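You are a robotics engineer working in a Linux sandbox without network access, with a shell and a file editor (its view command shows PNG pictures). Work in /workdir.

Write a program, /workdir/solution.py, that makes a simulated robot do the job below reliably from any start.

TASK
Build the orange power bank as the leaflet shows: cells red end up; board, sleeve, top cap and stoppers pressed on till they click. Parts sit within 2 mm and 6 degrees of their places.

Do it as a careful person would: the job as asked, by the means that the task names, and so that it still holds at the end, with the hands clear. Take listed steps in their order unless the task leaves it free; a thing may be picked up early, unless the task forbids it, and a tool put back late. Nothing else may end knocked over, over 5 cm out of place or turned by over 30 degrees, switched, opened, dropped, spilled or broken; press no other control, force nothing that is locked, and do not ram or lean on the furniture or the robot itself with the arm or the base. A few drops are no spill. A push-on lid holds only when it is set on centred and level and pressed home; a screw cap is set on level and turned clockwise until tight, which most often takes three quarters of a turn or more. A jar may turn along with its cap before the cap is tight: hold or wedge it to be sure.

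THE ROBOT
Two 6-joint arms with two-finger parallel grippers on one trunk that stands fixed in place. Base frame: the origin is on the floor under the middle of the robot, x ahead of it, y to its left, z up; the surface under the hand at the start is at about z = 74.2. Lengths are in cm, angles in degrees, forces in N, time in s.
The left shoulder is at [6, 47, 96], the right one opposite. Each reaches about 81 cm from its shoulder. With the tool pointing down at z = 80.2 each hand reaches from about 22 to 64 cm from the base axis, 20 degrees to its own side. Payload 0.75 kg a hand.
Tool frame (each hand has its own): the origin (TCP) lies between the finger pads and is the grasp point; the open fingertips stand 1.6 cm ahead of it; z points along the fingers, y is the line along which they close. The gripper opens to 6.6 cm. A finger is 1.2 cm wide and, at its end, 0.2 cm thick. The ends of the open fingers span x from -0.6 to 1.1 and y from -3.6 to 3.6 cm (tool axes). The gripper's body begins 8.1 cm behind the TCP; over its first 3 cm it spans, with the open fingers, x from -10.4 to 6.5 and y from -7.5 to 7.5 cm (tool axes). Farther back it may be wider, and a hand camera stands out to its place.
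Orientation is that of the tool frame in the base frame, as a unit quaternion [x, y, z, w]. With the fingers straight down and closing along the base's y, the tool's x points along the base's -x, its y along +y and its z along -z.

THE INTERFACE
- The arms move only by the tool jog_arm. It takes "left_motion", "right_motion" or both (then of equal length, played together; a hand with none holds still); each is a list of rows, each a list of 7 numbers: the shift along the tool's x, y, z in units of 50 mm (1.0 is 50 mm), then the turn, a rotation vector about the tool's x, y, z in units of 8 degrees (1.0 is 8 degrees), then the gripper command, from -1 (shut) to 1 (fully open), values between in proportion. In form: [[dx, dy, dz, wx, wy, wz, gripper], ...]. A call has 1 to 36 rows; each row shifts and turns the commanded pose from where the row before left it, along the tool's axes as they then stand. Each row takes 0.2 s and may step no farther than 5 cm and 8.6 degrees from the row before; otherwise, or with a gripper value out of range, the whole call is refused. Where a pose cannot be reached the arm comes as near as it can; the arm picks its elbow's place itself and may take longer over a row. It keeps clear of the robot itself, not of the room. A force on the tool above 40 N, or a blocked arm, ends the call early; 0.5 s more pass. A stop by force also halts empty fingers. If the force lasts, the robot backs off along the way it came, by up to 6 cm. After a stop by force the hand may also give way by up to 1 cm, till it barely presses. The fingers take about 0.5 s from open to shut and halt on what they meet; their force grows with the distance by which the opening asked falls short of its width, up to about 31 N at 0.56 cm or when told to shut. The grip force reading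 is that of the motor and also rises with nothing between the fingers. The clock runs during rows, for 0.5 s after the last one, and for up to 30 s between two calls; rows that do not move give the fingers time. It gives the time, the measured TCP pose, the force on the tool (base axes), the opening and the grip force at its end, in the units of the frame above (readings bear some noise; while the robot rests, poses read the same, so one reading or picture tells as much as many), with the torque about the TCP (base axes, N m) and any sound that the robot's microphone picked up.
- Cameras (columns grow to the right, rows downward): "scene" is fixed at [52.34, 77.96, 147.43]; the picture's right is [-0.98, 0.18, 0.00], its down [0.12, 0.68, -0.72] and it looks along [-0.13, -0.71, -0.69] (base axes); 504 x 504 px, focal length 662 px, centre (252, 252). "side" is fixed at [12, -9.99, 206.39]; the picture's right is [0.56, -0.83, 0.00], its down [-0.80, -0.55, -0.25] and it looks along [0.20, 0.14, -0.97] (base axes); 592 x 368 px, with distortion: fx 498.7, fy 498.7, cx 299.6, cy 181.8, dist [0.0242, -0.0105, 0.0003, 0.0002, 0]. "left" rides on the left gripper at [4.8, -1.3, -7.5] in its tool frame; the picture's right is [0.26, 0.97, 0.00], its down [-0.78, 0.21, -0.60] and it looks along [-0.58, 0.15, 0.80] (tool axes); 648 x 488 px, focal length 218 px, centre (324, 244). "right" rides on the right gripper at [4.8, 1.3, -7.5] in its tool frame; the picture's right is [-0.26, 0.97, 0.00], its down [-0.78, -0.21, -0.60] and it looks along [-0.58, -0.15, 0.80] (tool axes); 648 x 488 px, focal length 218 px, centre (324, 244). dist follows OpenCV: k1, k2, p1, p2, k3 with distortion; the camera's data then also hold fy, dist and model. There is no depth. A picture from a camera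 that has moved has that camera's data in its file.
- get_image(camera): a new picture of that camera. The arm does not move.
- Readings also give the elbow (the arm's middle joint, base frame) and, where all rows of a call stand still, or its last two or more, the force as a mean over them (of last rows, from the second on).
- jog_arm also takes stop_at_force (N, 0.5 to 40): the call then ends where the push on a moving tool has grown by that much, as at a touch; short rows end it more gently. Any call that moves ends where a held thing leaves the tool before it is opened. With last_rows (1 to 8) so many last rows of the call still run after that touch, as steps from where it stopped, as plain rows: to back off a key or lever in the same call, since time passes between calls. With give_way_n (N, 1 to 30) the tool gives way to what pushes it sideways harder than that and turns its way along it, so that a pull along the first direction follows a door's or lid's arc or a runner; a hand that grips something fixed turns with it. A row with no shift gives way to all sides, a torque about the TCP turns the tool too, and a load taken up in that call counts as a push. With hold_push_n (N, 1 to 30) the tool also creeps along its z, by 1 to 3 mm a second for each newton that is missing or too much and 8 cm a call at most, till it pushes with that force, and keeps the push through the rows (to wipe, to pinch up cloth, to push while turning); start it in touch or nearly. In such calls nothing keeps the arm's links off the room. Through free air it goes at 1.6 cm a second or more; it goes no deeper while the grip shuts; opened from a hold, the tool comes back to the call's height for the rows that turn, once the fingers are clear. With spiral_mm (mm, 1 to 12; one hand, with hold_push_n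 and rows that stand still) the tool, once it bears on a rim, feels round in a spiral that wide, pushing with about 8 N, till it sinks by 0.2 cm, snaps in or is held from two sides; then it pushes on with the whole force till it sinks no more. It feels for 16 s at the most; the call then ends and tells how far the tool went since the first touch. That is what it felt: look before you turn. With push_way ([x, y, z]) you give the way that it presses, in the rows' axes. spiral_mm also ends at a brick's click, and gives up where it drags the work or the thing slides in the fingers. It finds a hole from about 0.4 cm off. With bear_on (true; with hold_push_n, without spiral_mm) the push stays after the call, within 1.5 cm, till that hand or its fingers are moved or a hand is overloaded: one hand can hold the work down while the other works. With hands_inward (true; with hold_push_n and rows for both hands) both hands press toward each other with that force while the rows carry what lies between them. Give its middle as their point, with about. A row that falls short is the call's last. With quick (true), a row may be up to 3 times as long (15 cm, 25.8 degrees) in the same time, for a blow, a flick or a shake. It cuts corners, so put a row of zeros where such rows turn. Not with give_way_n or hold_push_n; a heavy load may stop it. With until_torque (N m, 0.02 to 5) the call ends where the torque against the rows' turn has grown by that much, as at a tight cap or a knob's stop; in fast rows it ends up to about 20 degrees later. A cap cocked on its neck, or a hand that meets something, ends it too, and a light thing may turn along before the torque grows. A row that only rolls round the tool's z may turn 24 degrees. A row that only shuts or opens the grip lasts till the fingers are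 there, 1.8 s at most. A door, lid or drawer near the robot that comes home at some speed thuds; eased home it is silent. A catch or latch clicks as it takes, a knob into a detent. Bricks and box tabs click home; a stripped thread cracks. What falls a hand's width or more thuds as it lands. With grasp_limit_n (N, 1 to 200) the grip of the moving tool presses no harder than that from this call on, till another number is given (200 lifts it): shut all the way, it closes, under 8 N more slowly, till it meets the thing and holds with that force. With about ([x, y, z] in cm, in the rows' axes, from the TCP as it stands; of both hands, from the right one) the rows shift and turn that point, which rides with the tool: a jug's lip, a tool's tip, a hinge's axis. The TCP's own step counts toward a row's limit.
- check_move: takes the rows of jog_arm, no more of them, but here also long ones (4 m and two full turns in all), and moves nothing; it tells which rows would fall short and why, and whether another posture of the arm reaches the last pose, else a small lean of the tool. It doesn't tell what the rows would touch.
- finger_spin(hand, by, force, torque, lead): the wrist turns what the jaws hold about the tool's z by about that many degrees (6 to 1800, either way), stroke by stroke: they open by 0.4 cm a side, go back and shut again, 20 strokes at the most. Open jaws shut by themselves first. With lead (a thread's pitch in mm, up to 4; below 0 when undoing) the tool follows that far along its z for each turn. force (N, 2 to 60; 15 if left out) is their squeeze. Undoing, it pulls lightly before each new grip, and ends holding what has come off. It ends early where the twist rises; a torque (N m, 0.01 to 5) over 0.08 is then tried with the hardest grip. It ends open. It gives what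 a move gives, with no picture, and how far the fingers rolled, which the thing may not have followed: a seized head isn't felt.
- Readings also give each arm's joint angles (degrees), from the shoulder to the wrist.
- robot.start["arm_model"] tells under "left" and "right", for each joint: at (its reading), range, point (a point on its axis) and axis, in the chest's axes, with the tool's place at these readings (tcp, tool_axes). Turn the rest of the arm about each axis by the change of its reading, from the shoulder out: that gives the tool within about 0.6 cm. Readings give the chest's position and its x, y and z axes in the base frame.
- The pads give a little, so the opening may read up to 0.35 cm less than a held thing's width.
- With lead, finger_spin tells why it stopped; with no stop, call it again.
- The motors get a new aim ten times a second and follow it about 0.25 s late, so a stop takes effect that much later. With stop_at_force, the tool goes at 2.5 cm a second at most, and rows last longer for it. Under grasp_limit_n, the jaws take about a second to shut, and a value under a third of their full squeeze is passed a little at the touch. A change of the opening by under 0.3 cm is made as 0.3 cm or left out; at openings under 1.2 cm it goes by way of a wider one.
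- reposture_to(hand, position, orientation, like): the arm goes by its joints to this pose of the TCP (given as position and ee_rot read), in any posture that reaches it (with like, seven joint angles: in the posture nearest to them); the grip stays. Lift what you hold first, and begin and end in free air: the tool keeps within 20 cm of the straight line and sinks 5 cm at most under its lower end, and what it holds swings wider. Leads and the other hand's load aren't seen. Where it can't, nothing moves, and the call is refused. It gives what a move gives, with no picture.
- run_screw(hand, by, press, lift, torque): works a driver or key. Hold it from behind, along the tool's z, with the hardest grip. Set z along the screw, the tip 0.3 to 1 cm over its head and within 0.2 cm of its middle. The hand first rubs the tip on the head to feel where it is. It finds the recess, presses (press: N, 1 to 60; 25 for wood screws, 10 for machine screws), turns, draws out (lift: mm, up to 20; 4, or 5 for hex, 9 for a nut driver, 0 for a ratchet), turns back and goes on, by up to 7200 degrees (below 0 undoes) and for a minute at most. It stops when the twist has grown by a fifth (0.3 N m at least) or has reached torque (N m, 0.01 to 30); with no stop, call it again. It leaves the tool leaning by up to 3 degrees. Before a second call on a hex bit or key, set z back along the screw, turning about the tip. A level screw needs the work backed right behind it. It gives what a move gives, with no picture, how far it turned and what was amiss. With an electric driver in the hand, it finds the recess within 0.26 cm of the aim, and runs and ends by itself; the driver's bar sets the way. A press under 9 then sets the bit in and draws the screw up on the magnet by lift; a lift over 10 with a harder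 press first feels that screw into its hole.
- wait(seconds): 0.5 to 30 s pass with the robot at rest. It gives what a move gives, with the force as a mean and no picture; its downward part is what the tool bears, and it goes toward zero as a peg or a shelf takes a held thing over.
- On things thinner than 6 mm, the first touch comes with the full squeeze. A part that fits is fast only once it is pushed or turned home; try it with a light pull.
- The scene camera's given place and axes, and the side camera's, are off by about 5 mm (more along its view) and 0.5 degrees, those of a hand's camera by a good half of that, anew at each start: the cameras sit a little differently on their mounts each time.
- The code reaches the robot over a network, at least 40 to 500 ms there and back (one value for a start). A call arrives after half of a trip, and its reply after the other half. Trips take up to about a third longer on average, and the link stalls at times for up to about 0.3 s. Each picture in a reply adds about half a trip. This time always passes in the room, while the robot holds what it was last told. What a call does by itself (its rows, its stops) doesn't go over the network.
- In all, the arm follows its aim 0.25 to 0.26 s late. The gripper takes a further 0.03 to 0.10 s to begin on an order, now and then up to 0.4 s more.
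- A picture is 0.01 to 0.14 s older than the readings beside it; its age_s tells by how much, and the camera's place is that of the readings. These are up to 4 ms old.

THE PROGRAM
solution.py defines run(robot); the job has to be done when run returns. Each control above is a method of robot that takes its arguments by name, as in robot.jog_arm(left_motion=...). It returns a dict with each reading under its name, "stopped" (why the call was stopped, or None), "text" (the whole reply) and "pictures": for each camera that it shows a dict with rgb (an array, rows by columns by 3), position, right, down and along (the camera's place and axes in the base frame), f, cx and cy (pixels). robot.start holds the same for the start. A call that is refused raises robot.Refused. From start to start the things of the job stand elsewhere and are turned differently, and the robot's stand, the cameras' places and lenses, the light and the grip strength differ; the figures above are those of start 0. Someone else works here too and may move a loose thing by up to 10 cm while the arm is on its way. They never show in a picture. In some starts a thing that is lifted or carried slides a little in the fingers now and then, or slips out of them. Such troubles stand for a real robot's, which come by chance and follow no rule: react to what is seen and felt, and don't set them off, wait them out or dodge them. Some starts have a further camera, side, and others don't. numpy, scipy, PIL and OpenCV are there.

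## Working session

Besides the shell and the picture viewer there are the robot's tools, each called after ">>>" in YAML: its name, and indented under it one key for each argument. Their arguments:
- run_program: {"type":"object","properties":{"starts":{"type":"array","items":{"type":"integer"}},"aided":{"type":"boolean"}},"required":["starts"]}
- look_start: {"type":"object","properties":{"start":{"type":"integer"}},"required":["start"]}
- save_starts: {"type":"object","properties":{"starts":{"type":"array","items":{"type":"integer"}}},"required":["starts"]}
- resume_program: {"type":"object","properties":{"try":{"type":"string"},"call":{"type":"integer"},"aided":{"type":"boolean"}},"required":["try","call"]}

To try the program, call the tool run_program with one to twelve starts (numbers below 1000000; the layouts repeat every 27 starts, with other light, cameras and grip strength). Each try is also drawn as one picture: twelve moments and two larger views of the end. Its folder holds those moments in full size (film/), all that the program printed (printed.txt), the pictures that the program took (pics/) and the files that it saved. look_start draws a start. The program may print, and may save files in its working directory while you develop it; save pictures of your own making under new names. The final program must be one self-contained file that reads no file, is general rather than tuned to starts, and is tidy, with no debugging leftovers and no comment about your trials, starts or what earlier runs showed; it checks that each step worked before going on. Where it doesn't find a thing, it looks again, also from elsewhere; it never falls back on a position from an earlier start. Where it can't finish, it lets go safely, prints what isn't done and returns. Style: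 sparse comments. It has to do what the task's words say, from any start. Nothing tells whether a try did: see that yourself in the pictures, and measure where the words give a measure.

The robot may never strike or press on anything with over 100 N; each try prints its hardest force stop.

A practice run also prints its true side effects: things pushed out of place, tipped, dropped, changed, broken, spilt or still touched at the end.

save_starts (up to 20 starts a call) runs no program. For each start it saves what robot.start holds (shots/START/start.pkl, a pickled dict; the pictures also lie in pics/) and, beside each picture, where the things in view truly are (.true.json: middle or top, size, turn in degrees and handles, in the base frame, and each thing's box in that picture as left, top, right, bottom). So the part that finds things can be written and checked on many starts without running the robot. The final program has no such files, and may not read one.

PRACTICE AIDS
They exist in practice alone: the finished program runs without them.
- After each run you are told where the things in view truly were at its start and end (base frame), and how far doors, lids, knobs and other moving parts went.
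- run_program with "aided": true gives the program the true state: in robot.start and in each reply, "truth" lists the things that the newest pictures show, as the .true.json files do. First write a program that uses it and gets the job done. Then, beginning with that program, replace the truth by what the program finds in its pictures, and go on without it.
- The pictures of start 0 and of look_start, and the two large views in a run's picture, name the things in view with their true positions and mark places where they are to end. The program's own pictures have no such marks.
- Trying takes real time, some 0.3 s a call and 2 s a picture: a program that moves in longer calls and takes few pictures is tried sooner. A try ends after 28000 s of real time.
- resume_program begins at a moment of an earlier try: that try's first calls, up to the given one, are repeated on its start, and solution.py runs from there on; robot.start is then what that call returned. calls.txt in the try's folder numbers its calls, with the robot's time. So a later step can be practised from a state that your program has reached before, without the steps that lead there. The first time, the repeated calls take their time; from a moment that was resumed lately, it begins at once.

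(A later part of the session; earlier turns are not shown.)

```bash
cd /workdir && cat src/d_shapes.py src/e_vision.py
```

```text
from c_arm import *  #DEV


# ---------------------------------------------------------------- shapes of the parts

# What tells the two sides of an edge apart: weights of red, green and blue.
NONE, ANY, LIGHT, DARK, GREEN, RED, ORANGE, BLUE, PALE = range(9)
CUES = np.array([[0, 0, 0], [0, 0, 0], [.6, .6, .6], [-.6, -.6, -.6], [-.7, .7, 0], [.7, -.7, 0],
                 [.7, 0, -.7], [-.7, 0, .7], [1, 0, 0]], np.float32)
UP = np.array([0.0, 0.0, 1.0])


class Solid:
    """A block with rounded upright edges."""

    def __init__(self, pose, half, radius=0.0):
        self.pose, self.half, self.radius = pose, np.array(half, float), radius

    def moved(self, T):
        return Solid(T @ self.pose, self.half, self.radius)

    def distance(self, points):
        p = np.abs((points - pos(self.pose)) @ self.pose[:3, :3]) - self.half
        flat = p[..., :2] + self.radius
        side = norm(np.maximum(flat, 0)) + np.minimum(flat.max(-1), 0) - self.radius
        height = p[..., 2]
        return np.hypot(np.maximum(side, 0), np.maximum(height, 0)) + np.minimum(np.maximum(side, height), 0)

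    def planes(self):
        a = np.arange(16) * np.pi / 8 if self.radius else np.arange(4) * np.pi / 2
        n = np.c_[np.cos(a), np.sin(a)]
        reach = np.abs(n) @ (self.half[:2] - self.radius) + self.radius
        lids = [[0, 0, 1, -self.half[2]], [0, 0, -1, -self.half[2]]]
        return np.vstack([np.c_[n, 0 * a, -reach], lids]) @ inv(self.pose)

    def corners(self):
        a = (np.arange(12) + 0.5) * np.pi / 6
        out = np.c_[np.cos(a), np.sin(a), 0 * a]
        ring = np.sign(out) * (self.half - self.radius) + self.radius * out
        return apply(self.pose, np.vstack([ring - self.half[2] * UP, ring + self.half[2] * UP]))

    def surface(self, step):
        """Points along its edges and round its sides."""
        ring = outline(*2 * self.half[:2], self.radius, min(step, self.half[:2].min() + 0.2))[0]
        corners = grid(*np.outer(self.half[:2] - 0.3 * self.radius, [-1, 1]), [0])
        levels = np.linspace(-self.half[2], self.half[2], int(self.half[2] / step) + 2)
        return apply(self.pose, (np.vstack([ring, corners]) + levels[:, None, None] * UP).reshape(-1, 3))


def prism(length, width, bottom, top, radius=0.0, at=(0, 0)):
    return Solid(shift(*at, (bottom + top) / 2), [length / 2, width / 2, (top - bottom) / 2], radius)


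def outline(length, width, radius, step):
    """Points all round a rounded rectangle, anticlockwise, and the outward directions there."""
    points, angles = [], []
    half = np.array([length, width]) / 2 - radius
    corners = half * [[1, 1], [-1, 1], [-1, -1], [1, -1]]
    for k in range(4):
        count = int(round(norm(corners[k] - corners[k - 1]) / step))
        for t in (np.arange(count) + 0.5) / max(count, 1):
            points.append(corners[k - 1] + t * (corners[k] - corners[k - 1]))
            angles.append(k)
        count = int(round(radius * np.pi / 2 / step))
        points += [corners[k]] * count
        angles += list(k + (np.arange(count) + 0.5) / max(count, 1))
    a = np.array(angles) * np.pi / 2
    out = np.c_[np.cos(a), np.sin(a), 0 * a]
    return np.c_[points, 0 * a] + radius * out, out


class Shape:
    """A part in its own frame, whose origin is the middle of its foot.

    Each edge sample has a place, a run, the normals of the faces to its left and right, and a
    cue for when one of those faces is seen and for when both are.
    """

    def __init__(self, name, size, colour, step=0.35):
        self.name, self.size, self.colour, self.step = name, np.array(size, float), colour, step
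        self.middle = np.array([0, 0, size[2] / 2])
        self.samples = np.zeros((0, 4, 3))
        self.cues = np.zeros((0, 3), int)
        self.solids = []

    def surface(self):
        return np.vstack([solid.surface(1.2) for solid in self.solids])

    def edge(self, places, along, left, right, outer, crease):
        new = np.stack(np.broadcast_arrays(places, along, left, right), -2).reshape(-1, 4, 3)
        self.samples = np.concatenate([self.samples, new])
        self.cues = np.concatenate([self.cues, np.tile([NONE, outer, crease], (len(new), 1))])

    def ring(self, length, width, radius, z, face, outer=NONE, crease=NONE, at=(0, 0)):
        points, out = outline(length, width, radius, min(self.step, (length + width) / 6))
        along = np.cross(UP, out) * norm(points - np.roll(points, 1, 0)).mean()
        way, left, right = {"top": (1, UP, out), "foot": (1, out, -UP), "mark": (1, UP, UP),
                            "under": (-1, -UP, -UP), "band": (1, out, out),
                            "inner top": (1, -out, UP), "inner foot": (1, -UP, -out)}[face]
        self.edge(points + [*at, z], way * along, left, right, outer, crease)

    def block(self, length, width, radius, bottom, top, cue, crease=NONE, at=(0, 0), foot=True, solid=True):
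        self.ring(length, width, radius, top, "top", cue, crease, at)
        if foot:
            self.ring(length, width, radius, bottom, "foot", cue, NONE, at)
        if top - bottom > 0.6 and cue != NONE:
            a = (np.arange(24) + 0.5) * np.pi / 12
            before, out, after = (np.c_[np.cos(b), np.sin(b), 0 * b] for b in (a - np.pi / 24, a, a + np.pi / 24))
            side = np.sign(out) * [length / 2 - radius, width / 2 - radius, 0] + radius * out + [*at, 0]
            count = int((top - bottom) / self.step)
            z = bottom + (np.arange(count) + 0.5) / count * (top - bottom)
            self.edge(side + z[:, None, None] * UP, UP * (top - bottom) / count, before, after, cue, NONE)
        if solid:
            self.solids.append(prism(length, width, bottom, top, radius, at))


HOLES = [(x, y) for y in (1.1, -1.1) for x in (-2.2, 0, 2.2)]
PORTS = [(-2.0, 0), (2.0, 0)]

CARRIER = Shape("carrier", (7.4, 5.2, 2.4), "dark")
CARRIER.block(7.4, 5.2, 0.5, 0, 0.4, DARK)
CARRIER.block(6.9, 4.7, 0.3, 0.4, 2.4, DARK, foot=False)
for hole in HOLES:
    CARRIER.ring(1.84, 1.84, 0.92, 2.4, "mark", crease=DARK, at=hole)

CELL = Shape("cell", (1.8, 1.8, 6.5), "green", 0.25)
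CELL.block(1.8, 1.8, 0.9, 0.28, 6.43, GREEN, solid=False)
CELL.solids.append(prism(1.8, 1.8, 0, 6.5, 0.9))
CELL.ring(1.48, 1.48, 0.74, 6.5, "mark", crease=PALE)
CELL.ring(1.82, 1.82, 0.91, 5.8, "band", crease=RED)
CELL.ring(1.82, 1.82, 0.91, 6.3, "band", crease=GREEN)

FRAME = Shape("frame", (6.9, 4.7, 1.2), None)
FRAME.ring(6.9, 4.7, 0.3, 0.82, "top", ANY, LIGHT)
FRAME.ring(6.9, 4.7, 0.3, 0, "foot", DARK)
FRAME.solids.append(prism(6.9, 4.7, 0, 0.8, 0.3))
for end in (-1, 1):
    FRAME.ring(5.6, 0.6, 0, 0.82, "mark", crease=DARK, at=(0, 1.9 * end))
    FRAME.block(0.4, 2.4, 0, 0.8, 1.05, ANY, ANY, (2.45 * end, 0), foot=False)
    FRAME.block(0.2, 1.7, 0, 0.8, 1.2, ANY, ANY, (3.0 * end, 0), foot=False)

BOARD = Shape("board", (5.6, 3.0, 1.6), "blue", 0.25)
BOARD.block(5.6, 3.0, 0.15, 0, 0.16, BLUE)
BOARD.block(1.2, 1.2, 0, 0.16, 0.6, NONE, foot=False)
for port in PORTS:
    BOARD.ring(0.7, 1.45, 0, 1.6, "mark", crease=LIGHT, at=port)
    BOARD.ring(0.42, 1.16, 0, 1.6, "mark", crease=DARK, at=port)
    BOARD.solids.append(prism(0.7, 1.45, 0.16, 1.6, at=port))

SLEEVE = Shape("sleeve", (7.4, 5.2, 8.7), "orange", 0.45)
SLEEVE.block(7.4, 5.2, 0.5, 0, 8.7, ORANGE, solid=False)
SLEEVE.ring(7.04, 4.84, 0.32, 8.7, "inner top", ANY)
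SLEEVE.ring(7.04, 4.84, 0.32, 0, "inner foot", ANY)
for end in (-1, 1):
    SLEEVE.solids += [prism(0.18, 4.8, 0, 8.7, at=(3.61 * end, 0)), prism(7.0, 0.18, 0, 8.7, at=(0, 2.51 * end))]

CAP = Shape("cap", (7.4, 5.2, 1.0), "dark")
CAP.block(7.4, 5.2, 0.5, 0.45, 1.0, DARK)
CAP.solids.append(prism(6.9, 4.7, 0, 0.5, 0.3))
CAP.ring(1.0, 1.0, 0.5, 1.05, "mark", crease=LIGHT)
for port in PORTS:
    CAP.ring(0.55, 1.28, 0, 1.0, "mark", crease=DARK, at=port)

STOPPER = Shape("stopper", (1.0, 1.8, 1.2), None, 0.15)
STOPPER.block(0.92, 1.74, 0.1, 0.54, 1.2, ANY, ANY, solid=False)
STOPPER.solids.append(prism(1.0, 1.8, 0.5, 1.2, 0.1))
STOPPER.block(0.45, 1.2, 0, 0, 0.5, ANY)


class Part:
    def __init__(self, shape, pose):
        self.shape, self.pose = shape, pose
        self.seat = None
        self.home = self.checked = False
        self.moves = 0

    @property
    def middle(self):
        return self.pose @ shift(*self.shape.middle)

    @property
    def solids(self):
        return [solid.moved(self.pose) for solid in self.shape.solids]


def solids_of(parts, *but):
    return [solid for part in parts if part not in but for solid in part.solids]


def resting(shape, pose, floor):
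    """The nearest pose in which the part lies flat on a floor."""
    R = pose[:3, :3]
    face = np.abs(R[2]).argmax()
    up = R[:, face] * np.sign(R[2, face])
    if shape is CELL and face < 2:
        up = unit(UP - R[:, 2] * R[2, 2])
    axis = np.cross(up, UP)
    R = Rotation.from_rotvec(unit(axis) * np.arcsin(min(norm(axis), 1))).as_matrix() @ R
    return make_pose([*apply(pose, shape.middle)[0, :2], floor + shape.size[face] / 2], R) @ shift(*-shape.middle)


def lying(shape, lie, place, yaw, floor=MAT_Z):
    height = np.abs(lie[2, :3]) @ shape.size
    return placed(*place, floor + height / 2, yaw) @ lie @ shift(*-shape.middle)


def nudged(pose, centre, move):
    return shift(*centre + move[:3]) @ twist(np.r_[0, 0, 0, move[3:]]) @ shift(*-centre) @ pose


def variants(shape, pose, yaws, tilts=(0,)):
    """The pose turned about the part's middle, and tipped either way, by these degrees."""
    centre = apply(pose, shape.middle)[0]
    tips = [a * axis for a in tilts for axis in (pose[:3, 0], pose[:3, 1])[:1 + (a != 0)]]
    return [nudged(nudged(pose, centre, np.r_[0, 0, 0, tip * DEG]), centre, np.r_[0, 0, 0, 0, 0, yaw * DEG])
            for yaw in yaws for tip in tips]


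def merged(parts):
    """Parts that are built in as one shape, in the carrier's frame."""
    whole = Shape("stack", (7.4, 5.2, 7.0), None)
    for part in parts:
        samples = part.shape.samples @ part.seat[:3, :3].T
        samples[:, 0] += pos(part.seat)
        whole.samples = np.concatenate([whole.samples, samples])
        whole.cues = np.concatenate([whole.cues, part.shape.cues])
        whole.solids += [solid.moved(part.seat) for solid in part.shape.solids]
    return whole
from d_shapes import *  #DEV


# ---------------------------------------------------------------- pictures

# Convex pieces of one finger; y counts outward from its pad.
FINGER = [np.array(piece) for piece in (
    [[x, y, 1.6] for x in (0, 1.0) for y in (0, 0.25)] + [[x, y, -5.9] for x in (-2.0, 1.5) for y in (0.55, 2.4)]
    + [[2.15, 0.4, -4.0], [2.0, 2.3, -4.4]],
    [[x, y, z] for x, z in ((2.2, -4.0), (2.75, -4.6), (2.75, -5.5), (2.1, -7.0), (-1.5, -7.0), (-2.0, -5.9))
     for y in (0.55, 2.4)])]


class View:
    """A picture from a hand camera, with what is needed to place it."""

    def __init__(self, arm, picture):
        self.arm, self.q, self.rgb = arm, arm.q, picture["rgb"]
        self.matrix = np.array([[picture["f"], 0, picture["cx"] - 0.5], [0, picture["f"], picture["cy"] - 0.5],
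                                [0, 0, 1]])
        self.free = free_pixels(self.matrix, arm.mount, arm.opening, self.rgb.shape[:2])
        self.place()

    def place(self):
        self.tool = self.arm.true_pose(self.q)
        self.pose = self.tool @ self.arm.mount

    def moved_to(self, tool):
        view = copy.copy(self)
        view.tool, view.pose = tool, tool @ self.arm.mount
        return view

    def project(self, points):
        return project(self.matrix, self.pose, points)

    def shows(self, pixels):
        return lookup(self.free, pixels) > 0

    @functools.lru_cache(10)
    def slope(self, blur):
        """How the colours change across two pixels, along the columns and along the rows."""
        image = cv2.GaussianBlur(self.rgb.astype(np.float32) / 255, (0, 0), blur)
        level = 2 * np.sqrt(cv2.GaussianBlur(image.mean(2), (0, 0), 4) + 0.01)[..., None] / max(blur, 1)
        return [cv2.Sobel(image, -1, k, 1 - k, ksize=1) / level for k in (1, 0)]

    def without(self, solids):
        """Which pixels show neither the fingers nor any of the solids."""
        free = np.ones_like(self.free)
        for solid in solids:
            points = solid.corners
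            points = points[(points - pos(self.pose)) @ self.pose[:3, 2] > 2]
            if len(points):
                cv2.fillConvexPoly(free, cv2.convexHull(self.project(points).round().astype(np.int32)), 0)
        return self.free & cv2.erode(free, np.ones((3, 3)))

    def laid_on(self, plane, scale, size, image, free=None):
        """The image on the xy plane of a pose, where it is seen, and the map back to its pixels."""
        H = (self.matrix @ (inv(self.pose) @ plane)[:3])[:, [0, 1, 3]] * [scale, scale, 1]
        flat, seen = (cv2.warpPerspective(layer, H, size, flags=cv2.INTER_LINEAR | cv2.WARP_INVERSE_MAP)
                      for layer in (image, self.free if free is None else free))
        depth = H[2, 0] * np.arange(size[0]) + H[2, 1] * np.arange(size[1])[:, None] + H[2, 2]
        return flat, (seen > 0) & (depth > 1), H


def project(matrix, camera, points):
    p = (points - pos(camera)) @ camera[:3, :3] @ matrix.T
    return p[..., :2] / np.maximum(p[..., 2:], 1e-3)


def lookup(image, pixels):
    """The image's values at the pixels; zero outside it."""
    flat = np.clip(np.nan_to_num(pixels), -9, 9999).reshape(-1, 2).astype(np.float32)
    padded = np.resize(flat, (len(flat) // 512 + 1, 512, 2))
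    values = cv2.remap(image, padded, None, cv2.INTER_LINEAR).reshape(-1, *image.shape[2:])
    return values[:len(flat)].reshape(pixels.shape[:-1] + image.shape[2:])


def free_pixels(matrix, mount, opening, size):
    free = np.ones(size, np.uint8)
    for piece, side in itertools.product(FINGER, (1, -1)):
        corners = project(matrix, mount, (piece + [0, opening / 2, 0]) * [1, side, 1])
        cv2.fillConvexPoly(free, cv2.convexHull(np.clip(corners, -9999, 9999).astype(np.int32)), 0)
    return cv2.erode(free, np.ones((7, 7)), borderValue=0)


def hidden(points, eye, solids):
    """Which of the points lie behind one of the solids."""
    result = np.zeros(len(points), bool)
    for solid in solids:
        outside = points @ solid.planes[:, :3].T + solid.planes[:, 3] + 0.06
        rate = (eye - points) @ solid.planes[:, :3].T
        t = -outside / np.where(np.abs(rate) < 1e-9, 1e-9, rate)
        result |= np.where(rate < 0, t, 0).max(1) < np.where(rate >= 0, t, 1).min(1)
    return result


def facing(shape, eye):
    """The cue of each edge sample as seen from a point of the part's frame, and which side is inside."""
    towards = eye[..., None, :] - shape.samples[:, 0]
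    grazing = 0.03 * norm(towards) * (np.abs(shape.samples[:, 1, 2]) < 0.05)
    left, right = (np.sum(towards * shape.samples[:, k], -1) > grazing for k in (2, 3))
    return shape.cues[np.arange(len(shape.cues)), left.astype(int) + right], np.where(left, 1.0, -1.0)


def edges_in_sight(shape, pose, view, others=()):
    eye = pos(inv(pose) @ view.pose)
    cue, inside = facing(shape, eye)
    points = shape.samples[:, 0]
    index = np.flatnonzero((cue != NONE) & view.shows(view.project(apply(pose, points))))
    index = index[~hidden(points[index], eye, shape.solids)]
    sight = np.linspace(pos(view.pose), apply(pose, shape.middle)[0], 16)
    near = [solid for solid in others
            if norm(sight - pos(solid.pose)).min() < norm(solid.half) + norm(shape.size) / 2 + 1]
    index = index[~hidden(apply(pose, points[index]), pos(view.pose), near)]
    return points[index], shape.samples[index, 1] * inside[index, None], cue[index], index


def response(change, cue):
    return np.where(cue == ANY, norm(change), np.einsum("...k,...k->...", change, CUES[cue]))


def measure_edges(view, points, along, cue, reach):
    """Looks across each edge for where it truly lies: its inward normal, its offset and how plain it is."""
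    pixels = view.project(points)
    tangent = unit(view.project(points + 0.1 * along) - pixels)
    normal = np.stack([tangent[:, 1], -tangent[:, 0]], -1)
    step = 0.5 if reach < 4 else 1.0
    offsets = span(reach + 1 + step, step)
    line = pixels[:, None] + offsets[:, None] * normal[:, None]
    profile = lookup(view.rgb, line + np.arange(-1.5, 2)[:, None, None, None] * tangent[:, None]).mean(0) / 255
    profile = gaussian_filter1d(profile, 0.6 / step, axis=1)
    k = int(round(1 / step))
    level = 2 * np.sqrt(gaussian_filter1d(profile.mean(2), 4 / step, axis=1) + 0.01)[:, k:-k]
    r = response(profile[:, 2 * k:] - profile[:, :-2 * k], cue[:, None]) / level * view.shows(line[:, k:-k])
    offsets = offsets[k + 1:-k - 1]
    before, here, after = r[:, :-2], r[:, 1:-1], r[:, 2:]
    merit = np.where((here >= before) & (here > after) & (here > 0.025),
                     np.sqrt(np.abs(here)) * np.exp(-0.7 * (offsets / reach) ** 2), 0)
    best = np.arange(len(r)), merit.argmax(1)
    bend = np.minimum(before[best] - 2 * here[best] + after[best], -1e-6)
    offset = offsets[best[1]] + step * np.clip((before[best] - after[best]) / (2 * bend), -0.5, 0.5)
    return normal, offset, np.where(merit[best] > 0, np.minimum(here[best] / 0.09, 1), 0)


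def edge_terms(view, pose, sight, centre, slack):
    """Normal equations for a small move of a part about a centre, and how many edge samples agree."""
    points, along, cue, _ = sight
    if len(points) < 6:
        return np.zeros((6, 6)), np.zeros(6), 0, 0
    points = apply(pose, points)
    local = (points - pos(view.pose)) @ view.pose[:3, :3]
    zoom = view.matrix[0, 0] / np.maximum(local[:, 2], 1)
    reach = np.clip(slack * np.median(zoom), 2, 24)
    along = along @ pose[:3, :3].T
    normal, offset, plain = measure_edges(view, points, along, cue, reach)
    share = np.minimum(norm(view.project(points + along) - view.project(points)) / 2.5, 1)
    slope = np.c_[normal, -np.sum(normal * local[:, :2], 1) / local[:, 2]] * zoom[:, None] @ view.pose[:3, :3].T
    J = np.c_[slope, np.cross(points - centre, slope)]
    scale = 0.6 * reach if slack else 0.7
    weight = share * plain / (1 + (offset / scale) ** 2) ** 2 / scale ** 2
    agree = np.sum(share * np.minimum(2 * plain, 1) * np.exp(-0.5 * (offset / 0.9) ** 2))
    return J.T @ (weight[:, None] * J), J.T @ (weight * offset), agree, share.sum()


Fit = collections.namedtuple("Fit", "pose support count spread")


def merit(result):
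    return (result.support - 0.3) * result.count


def fit(shape, guess, views, spread, others=(), slack=0.4, axes=np.eye(3)):
    """Fits a part's edges to pictures. Spread is how far, along and about the axes, it may be from the guess."""
    pose, middle, axes = guess, shift(*shape.middle), np.kron(np.eye(2), axes)
    prior = axes @ np.diag(1 / np.asarray(spread, float) ** 2) @ axes.T
    for k, share in enumerate([1, 1, 0.7, 0.5, 0.3, 0.2, 0, 0, 0]):
        if k % 3 == 0:
            sights = [edges_in_sight(shape, pose, view, others) for view in views]
        centre = pos(pose @ middle)
        terms = [edge_terms(view, pose, sight, centre, share * slack) for view, sight in zip(views, sights)]
        H, g, agree, count = (sum(term[i] for term in terms) for i in range(4))
        pose = nudged(pose, centre, np.linalg.solve(H + prior, g + prior @ gap(pose @ middle, guess @ middle)))
    return Fit(pose, agree / max(count, 1), count, np.sqrt(np.diag(np.linalg.inv(H + prior))))


def likeness(view, pose, sight, shifts, step):
    """How well the edges in sight match the picture, for each shift of the part."""
    points, along, cue, _ = sight
    if len(points) < 6:
        return np.zeros(len(shifts))
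    points = apply(pose, points)
    run = view.project(points + along @ pose[:3, :3].T) - view.project(points)
    zoom = view.matrix[0, 0] / max((points.mean(0) - pos(view.pose)) @ view.pose[:3, 2], 1)
    pixels = view.project(points + shifts[:, None])
    across, down = (lookup(slope, pixels) for slope in view.slope(min(max(round(0.4 * step * zoom), 0.7), 4)))
    x, y = unit(run).T[..., None].astype(np.float32)
    r = np.maximum(response(across * y - down * x, cue) - 0.5 * norm(across * x + down * y), 0)
    return (r / (r + 0.05) * view.shows(pixels) - 0.3) @ np.minimum(norm(run) / 2.5, 1)


def locate(shape, guesses, shifts, step, views, spread, others=(), axes=np.eye(3), tries=3):
    """Tries every guess at every shift, a step apart, and fits the likeliest ones closely."""
    scores = np.array([sum(likeness(view, guess, edges_in_sight(shape, guess, view, others), shifts, step)
                           for view in views) for guess in guesses])
    starts = [shift(*shifts[scores[k].argmax()]) @ guesses[k] for k in np.argsort(-scores.max(1))[:tries]]
    return max((fit(shape, start, views, spread, others, 1.2 * step, axes) for start in starts), key=merit)
COUNT = [0]  #DBG
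def log_view(hand, view):  #DBG
    import pickle; COUNT[0] += 1  #DBG
    pickle.dump(dict(q=view.q, png=cv2.imencode(".png", view.rgb)[1], opening=hand.opening, f=view.matrix[0, 0], errors=hand.errors, side=hand.side, held=hand.held and hand.table.parts.index(hand.held), parts=[(p.shape.name, p.pose) for p in hand.table.parts]), open("view%03d.pkl" % COUNT[0], "wb"))  #DBG
def show(view, shape, result, others, tag, before):  #DBG
    import vis; d = gap(before @ shift(*shape.middle), result.pose @ shift(*shape.middle))  #DBG
    note("  %s %s #%d" % (tag, shape.name, COUNT[0]), d[:3], np.round(d[3:] / DEG, 1), "%.2f" % result.support, int(result.count))  #DBG
    cv2.imwrite("dbg_%03d_%s.jpg" % (COUNT[0], tag), vis.draw(view, [(shape, result.pose)], others, 500))  #DBG
```

```bash
cd /workdir && cat src/f_calib.py src/g_plan.py
```

```text
from e_vision import *  #DEV


# ---------------------------------------------------------------- calibration

def features(view):
    """Keypoints of the picture laid out on the table: pixels, places, descriptors and sizes."""
    side, scale = 800, (pos(view.pose)[2] - MAT_Z) / 240
    corner = pos(view.pose)[:2] + view.pose[:2, 2] * scale * 200 - side / 2 * scale
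    grey = cv2.cvtColor(view.rgb, cv2.COLOR_RGB2GRAY)
    flat, seen, H = view.laid_on(shift(*corner, MAT_Z + 0.8), scale, (side, side), grey)
    sift = cv2.SIFT_create(1200, contrastThreshold=0.012, enable_precise_upscale=True)
    points = {(round(k.pt[0], 1), round(k.pt[1], 1)): cv2.KeyPoint(*k.pt, k.size, 0, k.response, k.octave)
              for k in sift.detect(flat, cv2.erode(seen.astype(np.uint8), np.ones((7, 7)))) if k.size < 20}
    points, marks = sift.compute(flat, list(points.values()))
    if len(points) < 10:
        return None
    at = np.array([k.pt for k in points])
    pixels = np.c_[at, np.ones(len(at))] @ H.T
    return (pixels[:, :2] / pixels[:, 2:], corner + at * scale, np.sqrt(marks / marks.sum(1, keepdims=True)),
            np.log([k.size * scale for k in points]))


def matches(a, b, matrix):
    likeness = a[2] @ b[2].T
    likeness[(cdist(a[1], b[1]) > 9) | (np.abs(a[3][:, None] - b[3]) > 0.4)] = 0
    i, j = np.arange(len(likeness)), likeness.argmax(1)
    best, mutual = likeness[i, j], likeness.argmax(0)[j] == i
    likeness[i, j] = 0
    good = mutual & (best > 0.88) & (1 - best < 0.64 * (1 - likeness.max(1)))
    i, j = i[good], j[good]
    if len(i) < 10:
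        return []
    _, inliers = cv2.findEssentialMat(a[0][i], b[0][j], matrix, cv2.RANSAC, 0.99, 1.0, 200)
    if inliers is None or np.count_nonzero(inliers) < 10:
        return []
    return [(m, n) for m, n, good in zip(i, j, inliers.ravel()) if good]


def tracks(views):
    """Points seen in three pictures or more: each sighting's picture, point and pixel, and rough places."""
    found = [features(view) for view in views]
    pairs = [(a, b) for a, b in itertools.combinations(range(len(views)), 2) if found[a] and found[b]]
    track_of = {}
    for a, b in sorted(pairs, key=lambda p: norm(pos(views[p[0]].pose) - pos(views[p[1]].pose))):
        for i, j in matches(found[a], found[b], views[a].matrix):
            one, other = track_of.setdefault((a, i), {a: i}), track_of.setdefault((b, j), {b: j})
            if not one.keys() & other.keys():
                one.update(other)
                track_of.update(dict.fromkeys(other.items(), one))
    chains = list({id(t): t for t in track_of.values() if len(t) >= 3}.values())
    if len(chains) < 40:
        raise Failed("too little is seen to calibrate the arm")
    view, point, pixel = map(np.array, zip(*[(a, n, found[a][0][i]) for n, t in enumerate(chains) for a, i in t.items()]))
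    places = np.array([[*np.mean([found[a][1][i] for a, i in t.items()], 0), MAT_Z + 0.8] for t in chains])
    return view, point, pixel, places


def cameras(arm, errors, readings):
    """Gives the arm these errors. Returns its camera's poses, and how they move with each error."""
    poses = []
    for step in np.eye(len(errors) + 1, len(errors)) * 1e-5:
        arm.set_errors(errors + step)
        poses.append(arm.true_pose(readings) @ arm.mount)
    return poses[-1], np.moveaxis(gap(poses[-1], np.array(poses[:-1])), 0, -1) / 1e-5


def calibrate(arm, views, known=()):
    """Finds the arm's errors from its pictures of the table, so that they also agree with known pictures."""
    view, point, pixel, places = tracks([*views, *known])
    lenses = np.array([v.matrix for v in [*views, *known]])[view]
    readings, errors = np.array([v.q for v in views]), arm.errors
    spread = ERROR_SPREAD * np.where(np.isin(np.arange(len(errors)), PLACE), 5 if known else 1, 1)

    def per_point(values):
        total = np.zeros((len(places),) + values.shape[1:])
        np.add.at(total, point, values)
        return total

    for k in range(20):
        poses, moves = cameras(arm, errors, readings)
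        poses = np.array([*poses, *(v.pose for v in known)])
        moves = np.pad(moves, [(0, len(known)), (0, 0), (0, 0)])
        ray, R = places[point] - pos(poses)[view], poses[view, :3, :3]
        local = np.einsum("nji,nj->ni", R, ray)
        depth = np.maximum(local[:, 2:], 1)
        miss = lenses[:, 0, :1] * local[:, :2] / depth + lenses[:, :2, 2] - pixel
        lens = np.concatenate([np.tile(np.eye(2), (len(miss), 1, 1)), -(local[:, :2] / depth)[..., None]], 2)
        by_place = lenses[:, :1, :1] / depth[..., None] * lens @ R.transpose(0, 2, 1)
        by_error = np.concatenate([-by_place, np.cross(by_place, ray[:, None])], 2) @ moves[view]
        scale = max(0.4, 20 * 0.7 ** k)
        weight = (0.25 / (scale ** 2 + norm(miss) ** 2))[:, None, None]
        weighted = (weight * by_place).transpose(0, 2, 1)
        solver = np.linalg.inv(per_point(weighted @ by_place) + 1e-3 * np.eye(3))
        link, pull = per_point(weighted @ by_error), per_point(weighted @ miss[..., None])
        H = (np.einsum("nij,nik->jk", weight * by_error, by_error, optimize=True)
             - np.einsum("nij,nik->jk", link, solver @ link, optimize=True) + np.diag(spread ** -2))
        g = (np.einsum("nij,ni->j", weight * by_error, miss) - np.einsum("nij,nik->j", solver @ link, pull)
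             + errors / spread ** 2)
        step = -np.linalg.solve(H, g)
        errors = errors + step
        places -= np.clip((solver @ (pull + link @ step[:, None]))[..., 0], -3, 3)
    arm.set_errors(errors)
    arm.cal_info = (np.percentile(norm(miss), [50, 75]), len(places), H)  #DBG
    for v in views:
        v.place()
    if np.median(norm(miss)) > 1.0:
        raise Failed("the pictures do not agree with the arm's readings")


def level(arm, parts):
    """Lifts and tips the arm's frame, and the parts with it, till they stand on the mat."""
    drops = [gap(part.middle, resting(part.shape, part.pose, MAT_Z) @ shift(*part.shape.middle))[2] for part in parts]
    x, y, z = np.array([pos(part.middle) - arm.shoulder for part in parts]).T
    rise, spread = np.c_[np.ones(len(z)), y, -x], ERROR_SPREAD[STAND]
    change = least_squares(lambda u: np.r_[(rise @ (u * spread) - drops) / 0.08, u], np.zeros(3), loss="soft_l1").x
    before, errors = arm.stand, arm.errors.copy()
    errors[STAND] += change * spread
    arm.set_errors(errors)
    for part in parts:
        part.pose = arm.stand @ inv(before) @ part.pose


def recalibrate(arm, views, parts):
    """Refines the arm's errors and the parts' poses together, by the parts' edges and the mat under them."""
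    level(arm, parts)
    readings, errors = np.array([view.q for view in views]), arm.errors
    for k, slack in enumerate([0.3, 0.2, 0.1, 0, 0, 0]):
        _, moves = cameras(arm, errors, readings)
        for view in views:
            view.place()
        if k % 3 == 0:
            sights = [[edges_in_sight(part.shape, part.pose, view, solids_of(parts, part)) for view in views]
                      for part in parts]
        H, g, links = np.diag(ERROR_SPREAD ** -2), -errors / ERROR_SPREAD ** 2, []
        for part, sight in zip(parts, sights):
            rest = gap(part.middle, resting(part.shape, part.pose, MAT_Z) @ shift(*part.shape.middle))
            firm = np.array([0, 0, 1 / 0.01, 1 / 0.003, 1 / 0.003, 0]) ** 2
            own = np.diag(4 + firm / (1 + norm(rest * [0, 0, 1, 4, 4, 0] / (0.05 + slack)) ** 4) ** 2)
            pull, link = own @ rest, 0
            for view, move, seen in zip(views, moves, sight):
                A, b, _, _ = edge_terms(view, part.pose, seen, pos(part.middle), slack)
                # The readings' own scatter bounds what one picture can tell.
                damping = np.linalg.inv(np.eye(6) + A * READING_SCATTER ** 2)
                A, b = damping @ A, damping @ b
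                D = -np.vstack([move[:3] + np.cross(move[3:].T, pos(part.middle) - pos(view.pose)).T, move[3:]])
                own, pull, link = own + A, pull + b, link + A @ D
                H, g = H + D.T @ A @ D, g + D.T @ b
            solver = np.linalg.inv(own)
            H, g = H - link.T @ solver @ link, g - link.T @ solver @ pull
            links.append((solver @ pull, solver @ link))
        step = np.linalg.solve(H, g)
        errors = errors + step
        for part, (move, link) in zip(parts, links):
            part.pose = nudged(part.pose, pos(part.middle), move - link @ step)
    arm.set_errors(errors)
    arm.cal_H = H  #DBG
    for view in views:
        view.place()


READING_SCATTER = np.array([0.03, 0.03, 0.03, 0.002, 0.002, 0.002])
from f_calib import *  #DEV


# ---------------------------------------------------------------- room for the hand

TIP = np.array([0.5, 0.0, 1.6])
BACK_OFF = 4.0


def finger_surface():
    z = np.array([1.6, 1.1, 0.5, -0.2, -1, -2, -3, -4, -5, -6, -7])
    low = np.interp(-z, [-1.6, -0.8, 0.6, 5.9], [-0.1, -0.6, -0.6, -2.0])
    high = np.interp(-z, [-1.6, 4.0, 4.6], [1.05, 2.15, 2.75])
    inner = np.interp(-z, [0.6, 5.9], [0, 0.5])
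    outer = np.interp(-z, [-1.6, 4.4], [0.25, 2.35])
    return np.vstack([np.c_[low + (high - low) * t, y, z] for t in (0, 0.33, 0.67, 1) for y in (inner, outer)])


FINGER_SURFACE = finger_surface()
BODY_SURFACE = np.vstack([grid(np.linspace(-10.4, 6.5, 11), np.linspace(-7.5, 7.5, 9), [-8.1]),
                          prism(16.9, 15, -13, -10.5, at=(-1.95, 0)).surface(2.5),
                          prism(10, 10, -24, -16).surface(3.0), grid([4, 7.5], [-3, 0, 3], [-6.8])])


def hand_clouds(opening):
    """Points on the fingers and on the hand's body, each with the extra room that they need."""
    finger = FINGER_SURFACE + [0, opening / 2, 0]
    return [(np.vstack([finger, finger * [1, -1, 1]]), 0.0), (BODY_SURFACE, 0.6)]


def clearance(poses, clouds, solids, floor=None, enough=2.0):
    """For each pose, the least distance of the clouds from the solids, counted up to what is enough."""
    room = np.full(len(poses), enough)
    for cloud, extra in clouds:
        points = apply(poses, cloud)
        middle = (cloud.min(0) + cloud.max(0)) / 2
        centres, radius = apply(poses, middle)[:, 0], norm(cloud - middle).max()
        lowest = points[..., 2].min(1)
        if floor is not None:
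            room = np.minimum(room, lowest - floor - 1.3 * extra)
        for solid in solids:
            top = pos(solid.pose)[2] + np.abs(solid.pose[2, :3]) @ solid.half
            near = (np.maximum(solid.distance(centres) - radius, lowest - top) - extra < room) & (room > 0)
            if near.any():
                room[near] = np.minimum(room[near], solid.distance(points[near]).min(1) - extra)
    return room


def strain(arm, poses):
    """How awkward the poses are for the arm; infinite where it cannot take them."""
    q = np.nan_to_num(arm.readings_for(poses) / DEG, nan=999)
    inside = np.minimum(q - arm.limits[:, 0] / DEG, arm.limits[:, 1] / DEG - q).min(-1)
    able = (inside > 5) & (q[..., 2] > 22) & (q[..., 2] < 160) & (q[..., 4] > 15) & (np.abs(q[..., 3]) < 100)
    lean = np.arccos(np.clip(-poses[..., 2, 2], -1, 1)) / DEG
    cost = ((lean / 25) ** 2 + np.maximum(42 - q[..., 2], 0) / 8 + np.maximum(40 - q[..., 4], 0) / 8
            + np.maximum(25 - inside, 0) / 15 + (q[..., 5] / 220) ** 2)
    return np.where(able, cost, np.inf)


def viewpoints(arm, place, distance, count, clouds, solids):
    """Poses that look at a place from different sides, from about that distance."""
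    yaw, roll, lean, far = grid(np.arange(0, 360, 30) * DEG, span(0.5, 0.25), span(0.5, 0.25), (0, 4, 9, 16)).T
    poses = placed(*place, yaw) @ turn(0, roll) @ turn(1, lean) @ DOWN @ shift(z=-distance - far)
    costs = strain(arm, poses) / 2 + far
    poses, costs = poses[np.isfinite(costs)], costs[np.isfinite(costs)]
    eyes = pos(poses @ arm.mount)
    costs[clearance(poses, clouds, solids, MAT_Z) < 1.5] = np.inf
    costs += [6 * hidden(place[None], eye, [solid for solid in solids if 0.5 < solid.distance(place) < 8])[0]
              for eye in eyes]
    chosen = []
    while len(chosen) < count and np.isfinite(costs).any():
        chosen.append(costs.argmin())
        costs += 10 * np.exp(-(norm(unit(eyes - place) - unit(eyes[chosen[-1]] - place)) / 0.5) ** 2)
    return poses[sorted(chosen, key=lambda k: arm.readings_for(poses[k])[5])]


def lifted(arm, T, height):
    """The pose raised, and drawn toward the shoulder where the arm's reach asks for it."""
    inward = unit((arm.shoulder - pos(T)) * [1, 1, 0])
    options = shift(*(np.outer([0, 0.25, 0.5], inward) + UP).T * height) @ T
    able = np.isfinite(strain(arm, options)) | (height == 0)
    return options[able.argmax()] if able.any() else None


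def route(arm, goal, clouds, solids, floor, step, margin):
    """The lowest clear way to a pose, if there is one: up, across and down."""
    lifts = (0, 2, 4, 7, 10, 14, 19)
    ends = [[(h, lifted(arm, T, h)) for h in lifts] for T in (arm.pose, goal)]
    for (up, A), (down, B) in sorted(itertools.product(*ends), key=lambda p: p[0][0] + p[1][0]):
        if A is None or B is None:
            continue
        start, end = arm.readings_for(A), arm.readings_for(B)
        if not np.isfinite([start, end]).all():
            continue
        close = arm.true_pose(arm.sweep(start, end, 1.2))
        if clearance(close, clouds, solids, floor).min() < margin:
            continue
        path = [arm.straight(arm.pose, A, 2.0), [start]] * (up > 0) + [arm.sweep(start, end, step)]
        path += [[end], arm.straight(B, goal, 2.0)] * (down > 0)
        path = np.vstack(path)
        if np.isfinite(path).all():
            return path
    return None


# ---------------------------------------------------------------- ways to hold the parts

# A pose of the tool in the part's frame. Only with a firm grasp is a part built in.
GRASP = np.dtype([("pose", float, (4, 4)), ("square", float, (4, 4)), ("width", float), ("opening", float),
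                  ("cost", float), ("firm", bool), ("skew", float)])
Plan = collections.namedtuple("Plan", "cost grasp goal")
LEANS, ALL_ROUND = np.arange(-54, 55, 6), np.arange(-174, 181, 6)


def pinches(frames, leans, width, depths, gape=1.6, cost=0.0, firm=True):
    """Grasps that close along the y of a frame, from either side, the fingertips that deep beyond its origin."""
    frames = np.reshape(frames, (-1, 4, 4))
    index, flip, lean, depth = grid(range(len(frames)), (0, np.pi), np.array(leans) * DEG, depths).T
    grasps = np.zeros(len(index), GRASP).view(np.recarray)
    grasps.pose = frames[index.astype(int)] @ turn(1, lean) @ turn(2, flip) @ DOWN @ shift(-0.45, 0, depth - TIP[2])
    grasps.square, grasps.width, grasps.opening, grasps.firm = grasps.pose, width, min(width + gape, WIDE), firm
    grasps.cost = cost + 20 * (depths[0] - depth)
    return grasps


def cell_grasps():
    """At the top, the better the less the camera looks along the cell, and at the middle."""
    yaws = np.arange(0, 180, 15) * DEG
    top = pinches(placed(0, 0, 5.9, yaws), ALL_ROUND, 1.8, [0.5], 2.0)
    eyes = unit(apply(top.pose, [4.8, 0, -7.4])[:, 0] - 6.5 * UP)
    top.cost = np.maximum(26 - np.arccos(eyes[:, 2]) / DEG, 0) / 1.5
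    top.firm = top.pose[:, 2, 2] < -0.75
    return [top, pinches(placed(0, 0, 3.25, yaws), ALL_ROUND, 1.8, [0.5], 2.0, 1.0, False)]


def sleeve_grasps():
    """Across it, and on a narrow wall with one finger reaching in at either end."""
    x, y = grid((-3.61, 3.61), (-1.6, -1.1, -0.4, 0.4, 1.1, 1.6)).T
    leans = np.array([-58, -52, -45, -38, 38, 45, 52, 58])
    return [pinches(shift(z=7.7), span(24, 6), 5.2, [1.0]),
            pinches(shift([-2.7, 2.7], 0, 7.7), ALL_ROUND, 5.2, [1.0], cost=1.0, firm=False),
            pinches(placed(x, y, 7.9, np.pi / 2), leans, 0.18, [0.7], 2.2, 2.0, False),
            pinches(placed(x, y, 0.8, np.pi / 2), leans + 180, 0.18, [0.7], 2.2, 2.0, False)]


@functools.cache
def grasps_for(shape):
    across = turn(2, np.pi / 2)
    return np.concatenate({
        CARRIER: lambda: [pinches(shift([-1.5, 0, 1.5], 0, 1.5), LEANS, 4.7, [0.7], 2.0)],
        CELL: cell_grasps,
        FRAME: lambda: [pinches(shift(z=0.55), LEANS, 4.7, [0.3, 0.1], 2.0),
                        pinches(shift([-2, 2], 0, 0.55), LEANS, 4.7, [0.3, 0.1], 2.0, 1.0, False)],
        BOARD: lambda: [pinches(shift(z=1.1) @ across, LEANS, 4.7, [0.45]),
                        pinches(shift([-2, 2], 0, 1.1), LEANS, 1.45, [0.45], cost=1.0, firm=False)],
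        SLEEVE: sleeve_grasps,
        CAP: lambda: [pinches(shift(z=0.8), LEANS, 5.2, [0.24, 0.1, -0.1]),
                      pinches(shift([-2, 0, 2], 0, 0.7), LEANS, 5.2, [0.3], cost=0.5, firm=False)],
        STOPPER: lambda: [pinches(shift(z=0.9), ALL_ROUND, 1.8, [0.3, 0.15, 0, -0.12]),
                          pinches(shift(z=0.9) @ across, ALL_ROUND, 1.0, [0.3, 0.15, 0]),
                          pinches(shift(z=0.6) @ turn(0, np.pi / 2), ALL_ROUND, 1.2, [0.3, 0.15], cost=1.0, firm=False)],
    }[shape]()).view(np.recarray)


def grasps_from_above(part, firm):
    """The grasps that suit the way the part lies. If they need not be firm, also some turned a little askew."""
    grasps = grasps_for(part.shape)
    up = part.pose[2, :3]
    axes = up @ grasps.pose[:, :3, :3]
    grasps = grasps[(axes[:, 2] < -0.45) & (np.abs(axes[:, 1]) < 0.55) & (grasps.firm >= firm)]
    if firm or part.shape is CELL and up[2] > 0.7:
        return grasps
    skews = np.array([0, -10, 10, -20, 20, -30, 30])
    skews, grasps = np.tile(skews, len(grasps)), np.repeat(grasps, len(skews))
    tips = shift(*apply(grasps.pose, TIP)[:, 0].T)
    grasps.pose = tips @ twist(np.outer(skews * DEG, np.r_[0, 0, 0, up])) @ inv(tips) @ grasps.pose
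    grasps.opening = np.minimum(grasps.opening + np.abs(skews) / 25, WIDE)
    grasps.cost += np.abs(skews) / 4 + 3 * (skews != 0)
    grasps.skew = skews * DEG
    return grasps


def crowding(room):
    return np.where(room > 0.04, 0.8 / (np.abs(room) + 0.1), np.inf)


def foot(part):
    return min(solid.corners[:, 2].min() for solid in part.solids)


def best_goal(arm, places, width, costs, solids, release=(0.0,), bound=np.inf):
    """The best of the poses in which the hand may let a part go, at these heights above them: cost and index."""
    costs = costs + (strain(arm, places) + strain(arm, raised(places, 3))) / 2
    clouds, best = hand_clouds(width + 0.6) + hand_clouds(max(width - 0.2, 0))[:1], None
    for k in np.argsort(costs)[:24]:
        if costs[k] + 0.3 >= bound:
            break
        poses = shift(z=release) @ places[k]
        if clearance(poses[:1], clouds, [], MAT_Z - 0.25)[0] > 0.2:
            total = costs[k] + np.min(crowding(clearance(poses, clouds, solids)) + np.array(release))
            if total < bound:
                bound, best = total, k
    return bound, best


def plan_move(arm, part, goals, solids, firm, release=(0.0,), goal_costs=0.0):
    """The best grasp for taking the part to one of the goals."""
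    grasps = grasps_from_above(part, firm)
    picks = part.pose @ grasps.pose
    costs = (strain(arm, picks) + strain(arm, picks @ shift(z=-BACK_OFF)) + strain(arm, raised(picks, 2.5))) / 3
    costs += grasps.cost
    tipped = np.where(norm(goals[:, 2, :3] - part.pose[2, :3]) > 0.5, np.inf, 0)
    best = Plan(np.inf, None, None)
    for i in np.argsort(costs):
        grasp, cost = grasps[i], costs[i]
        if cost + np.min(goal_costs) + 1 >= best.cost:
            break
        way, clouds = picks[i] @ shift(z=[0, -1, -2.5, -BACK_OFF]), hand_clouds(grasp.opening)
        if clearance(way, clouds, part.solids, foot(part) - 0.25).min() < 0.2:
            continue
        cost += crowding(clearance(way, clouds, solids).min())
        if cost < best.cost:
            total, k = best_goal(arm, goals @ grasp.pose, grasp.width, cost + goal_costs + (tipped if grasp.skew else 0),
                                 solids, release, best.cost)
            if k is not None:
                best = Plan(total, grasp, k)
    return best


def prospects(arm, shape, poses, solids):
    """How hard it will be for the arm to take a part on from each of these poses, which all lie alike."""
    grasps = grasps_for(shape)
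    picks = poses[0] @ grasps.pose
    steep = np.minimum(-grasps.pose[:, 2, 2], -picks[:, 2, 2]) - 3 * np.abs(picks[:, 2, 1])
    near = steep > steep.max() - 0.12
    for hands in (picks[near], raised(grasps.pose[near], MAT_Z)):
        steep[near] -= 0.2 * (clearance(hands, hand_clouds(grasps.opening[near].max()), [], MAT_Z - 0.25) < 0.2)
    grasps = grasps[steep > steep.max() - 0.004]
    costs = strain(arm, poses[:, None] @ grasps.pose) + grasps.cost / 20
    picks = poses @ grasps.pose[costs.argmin(1)]
    room = np.minimum(*(clearance(picks @ shift(z=-back), hand_clouds(WIDE), solids) for back in (0, BACK_OFF)))
    return np.minimum(costs.min(1) + crowding(room - 0.5), 25) + 70 * (1 - steep.max())
```

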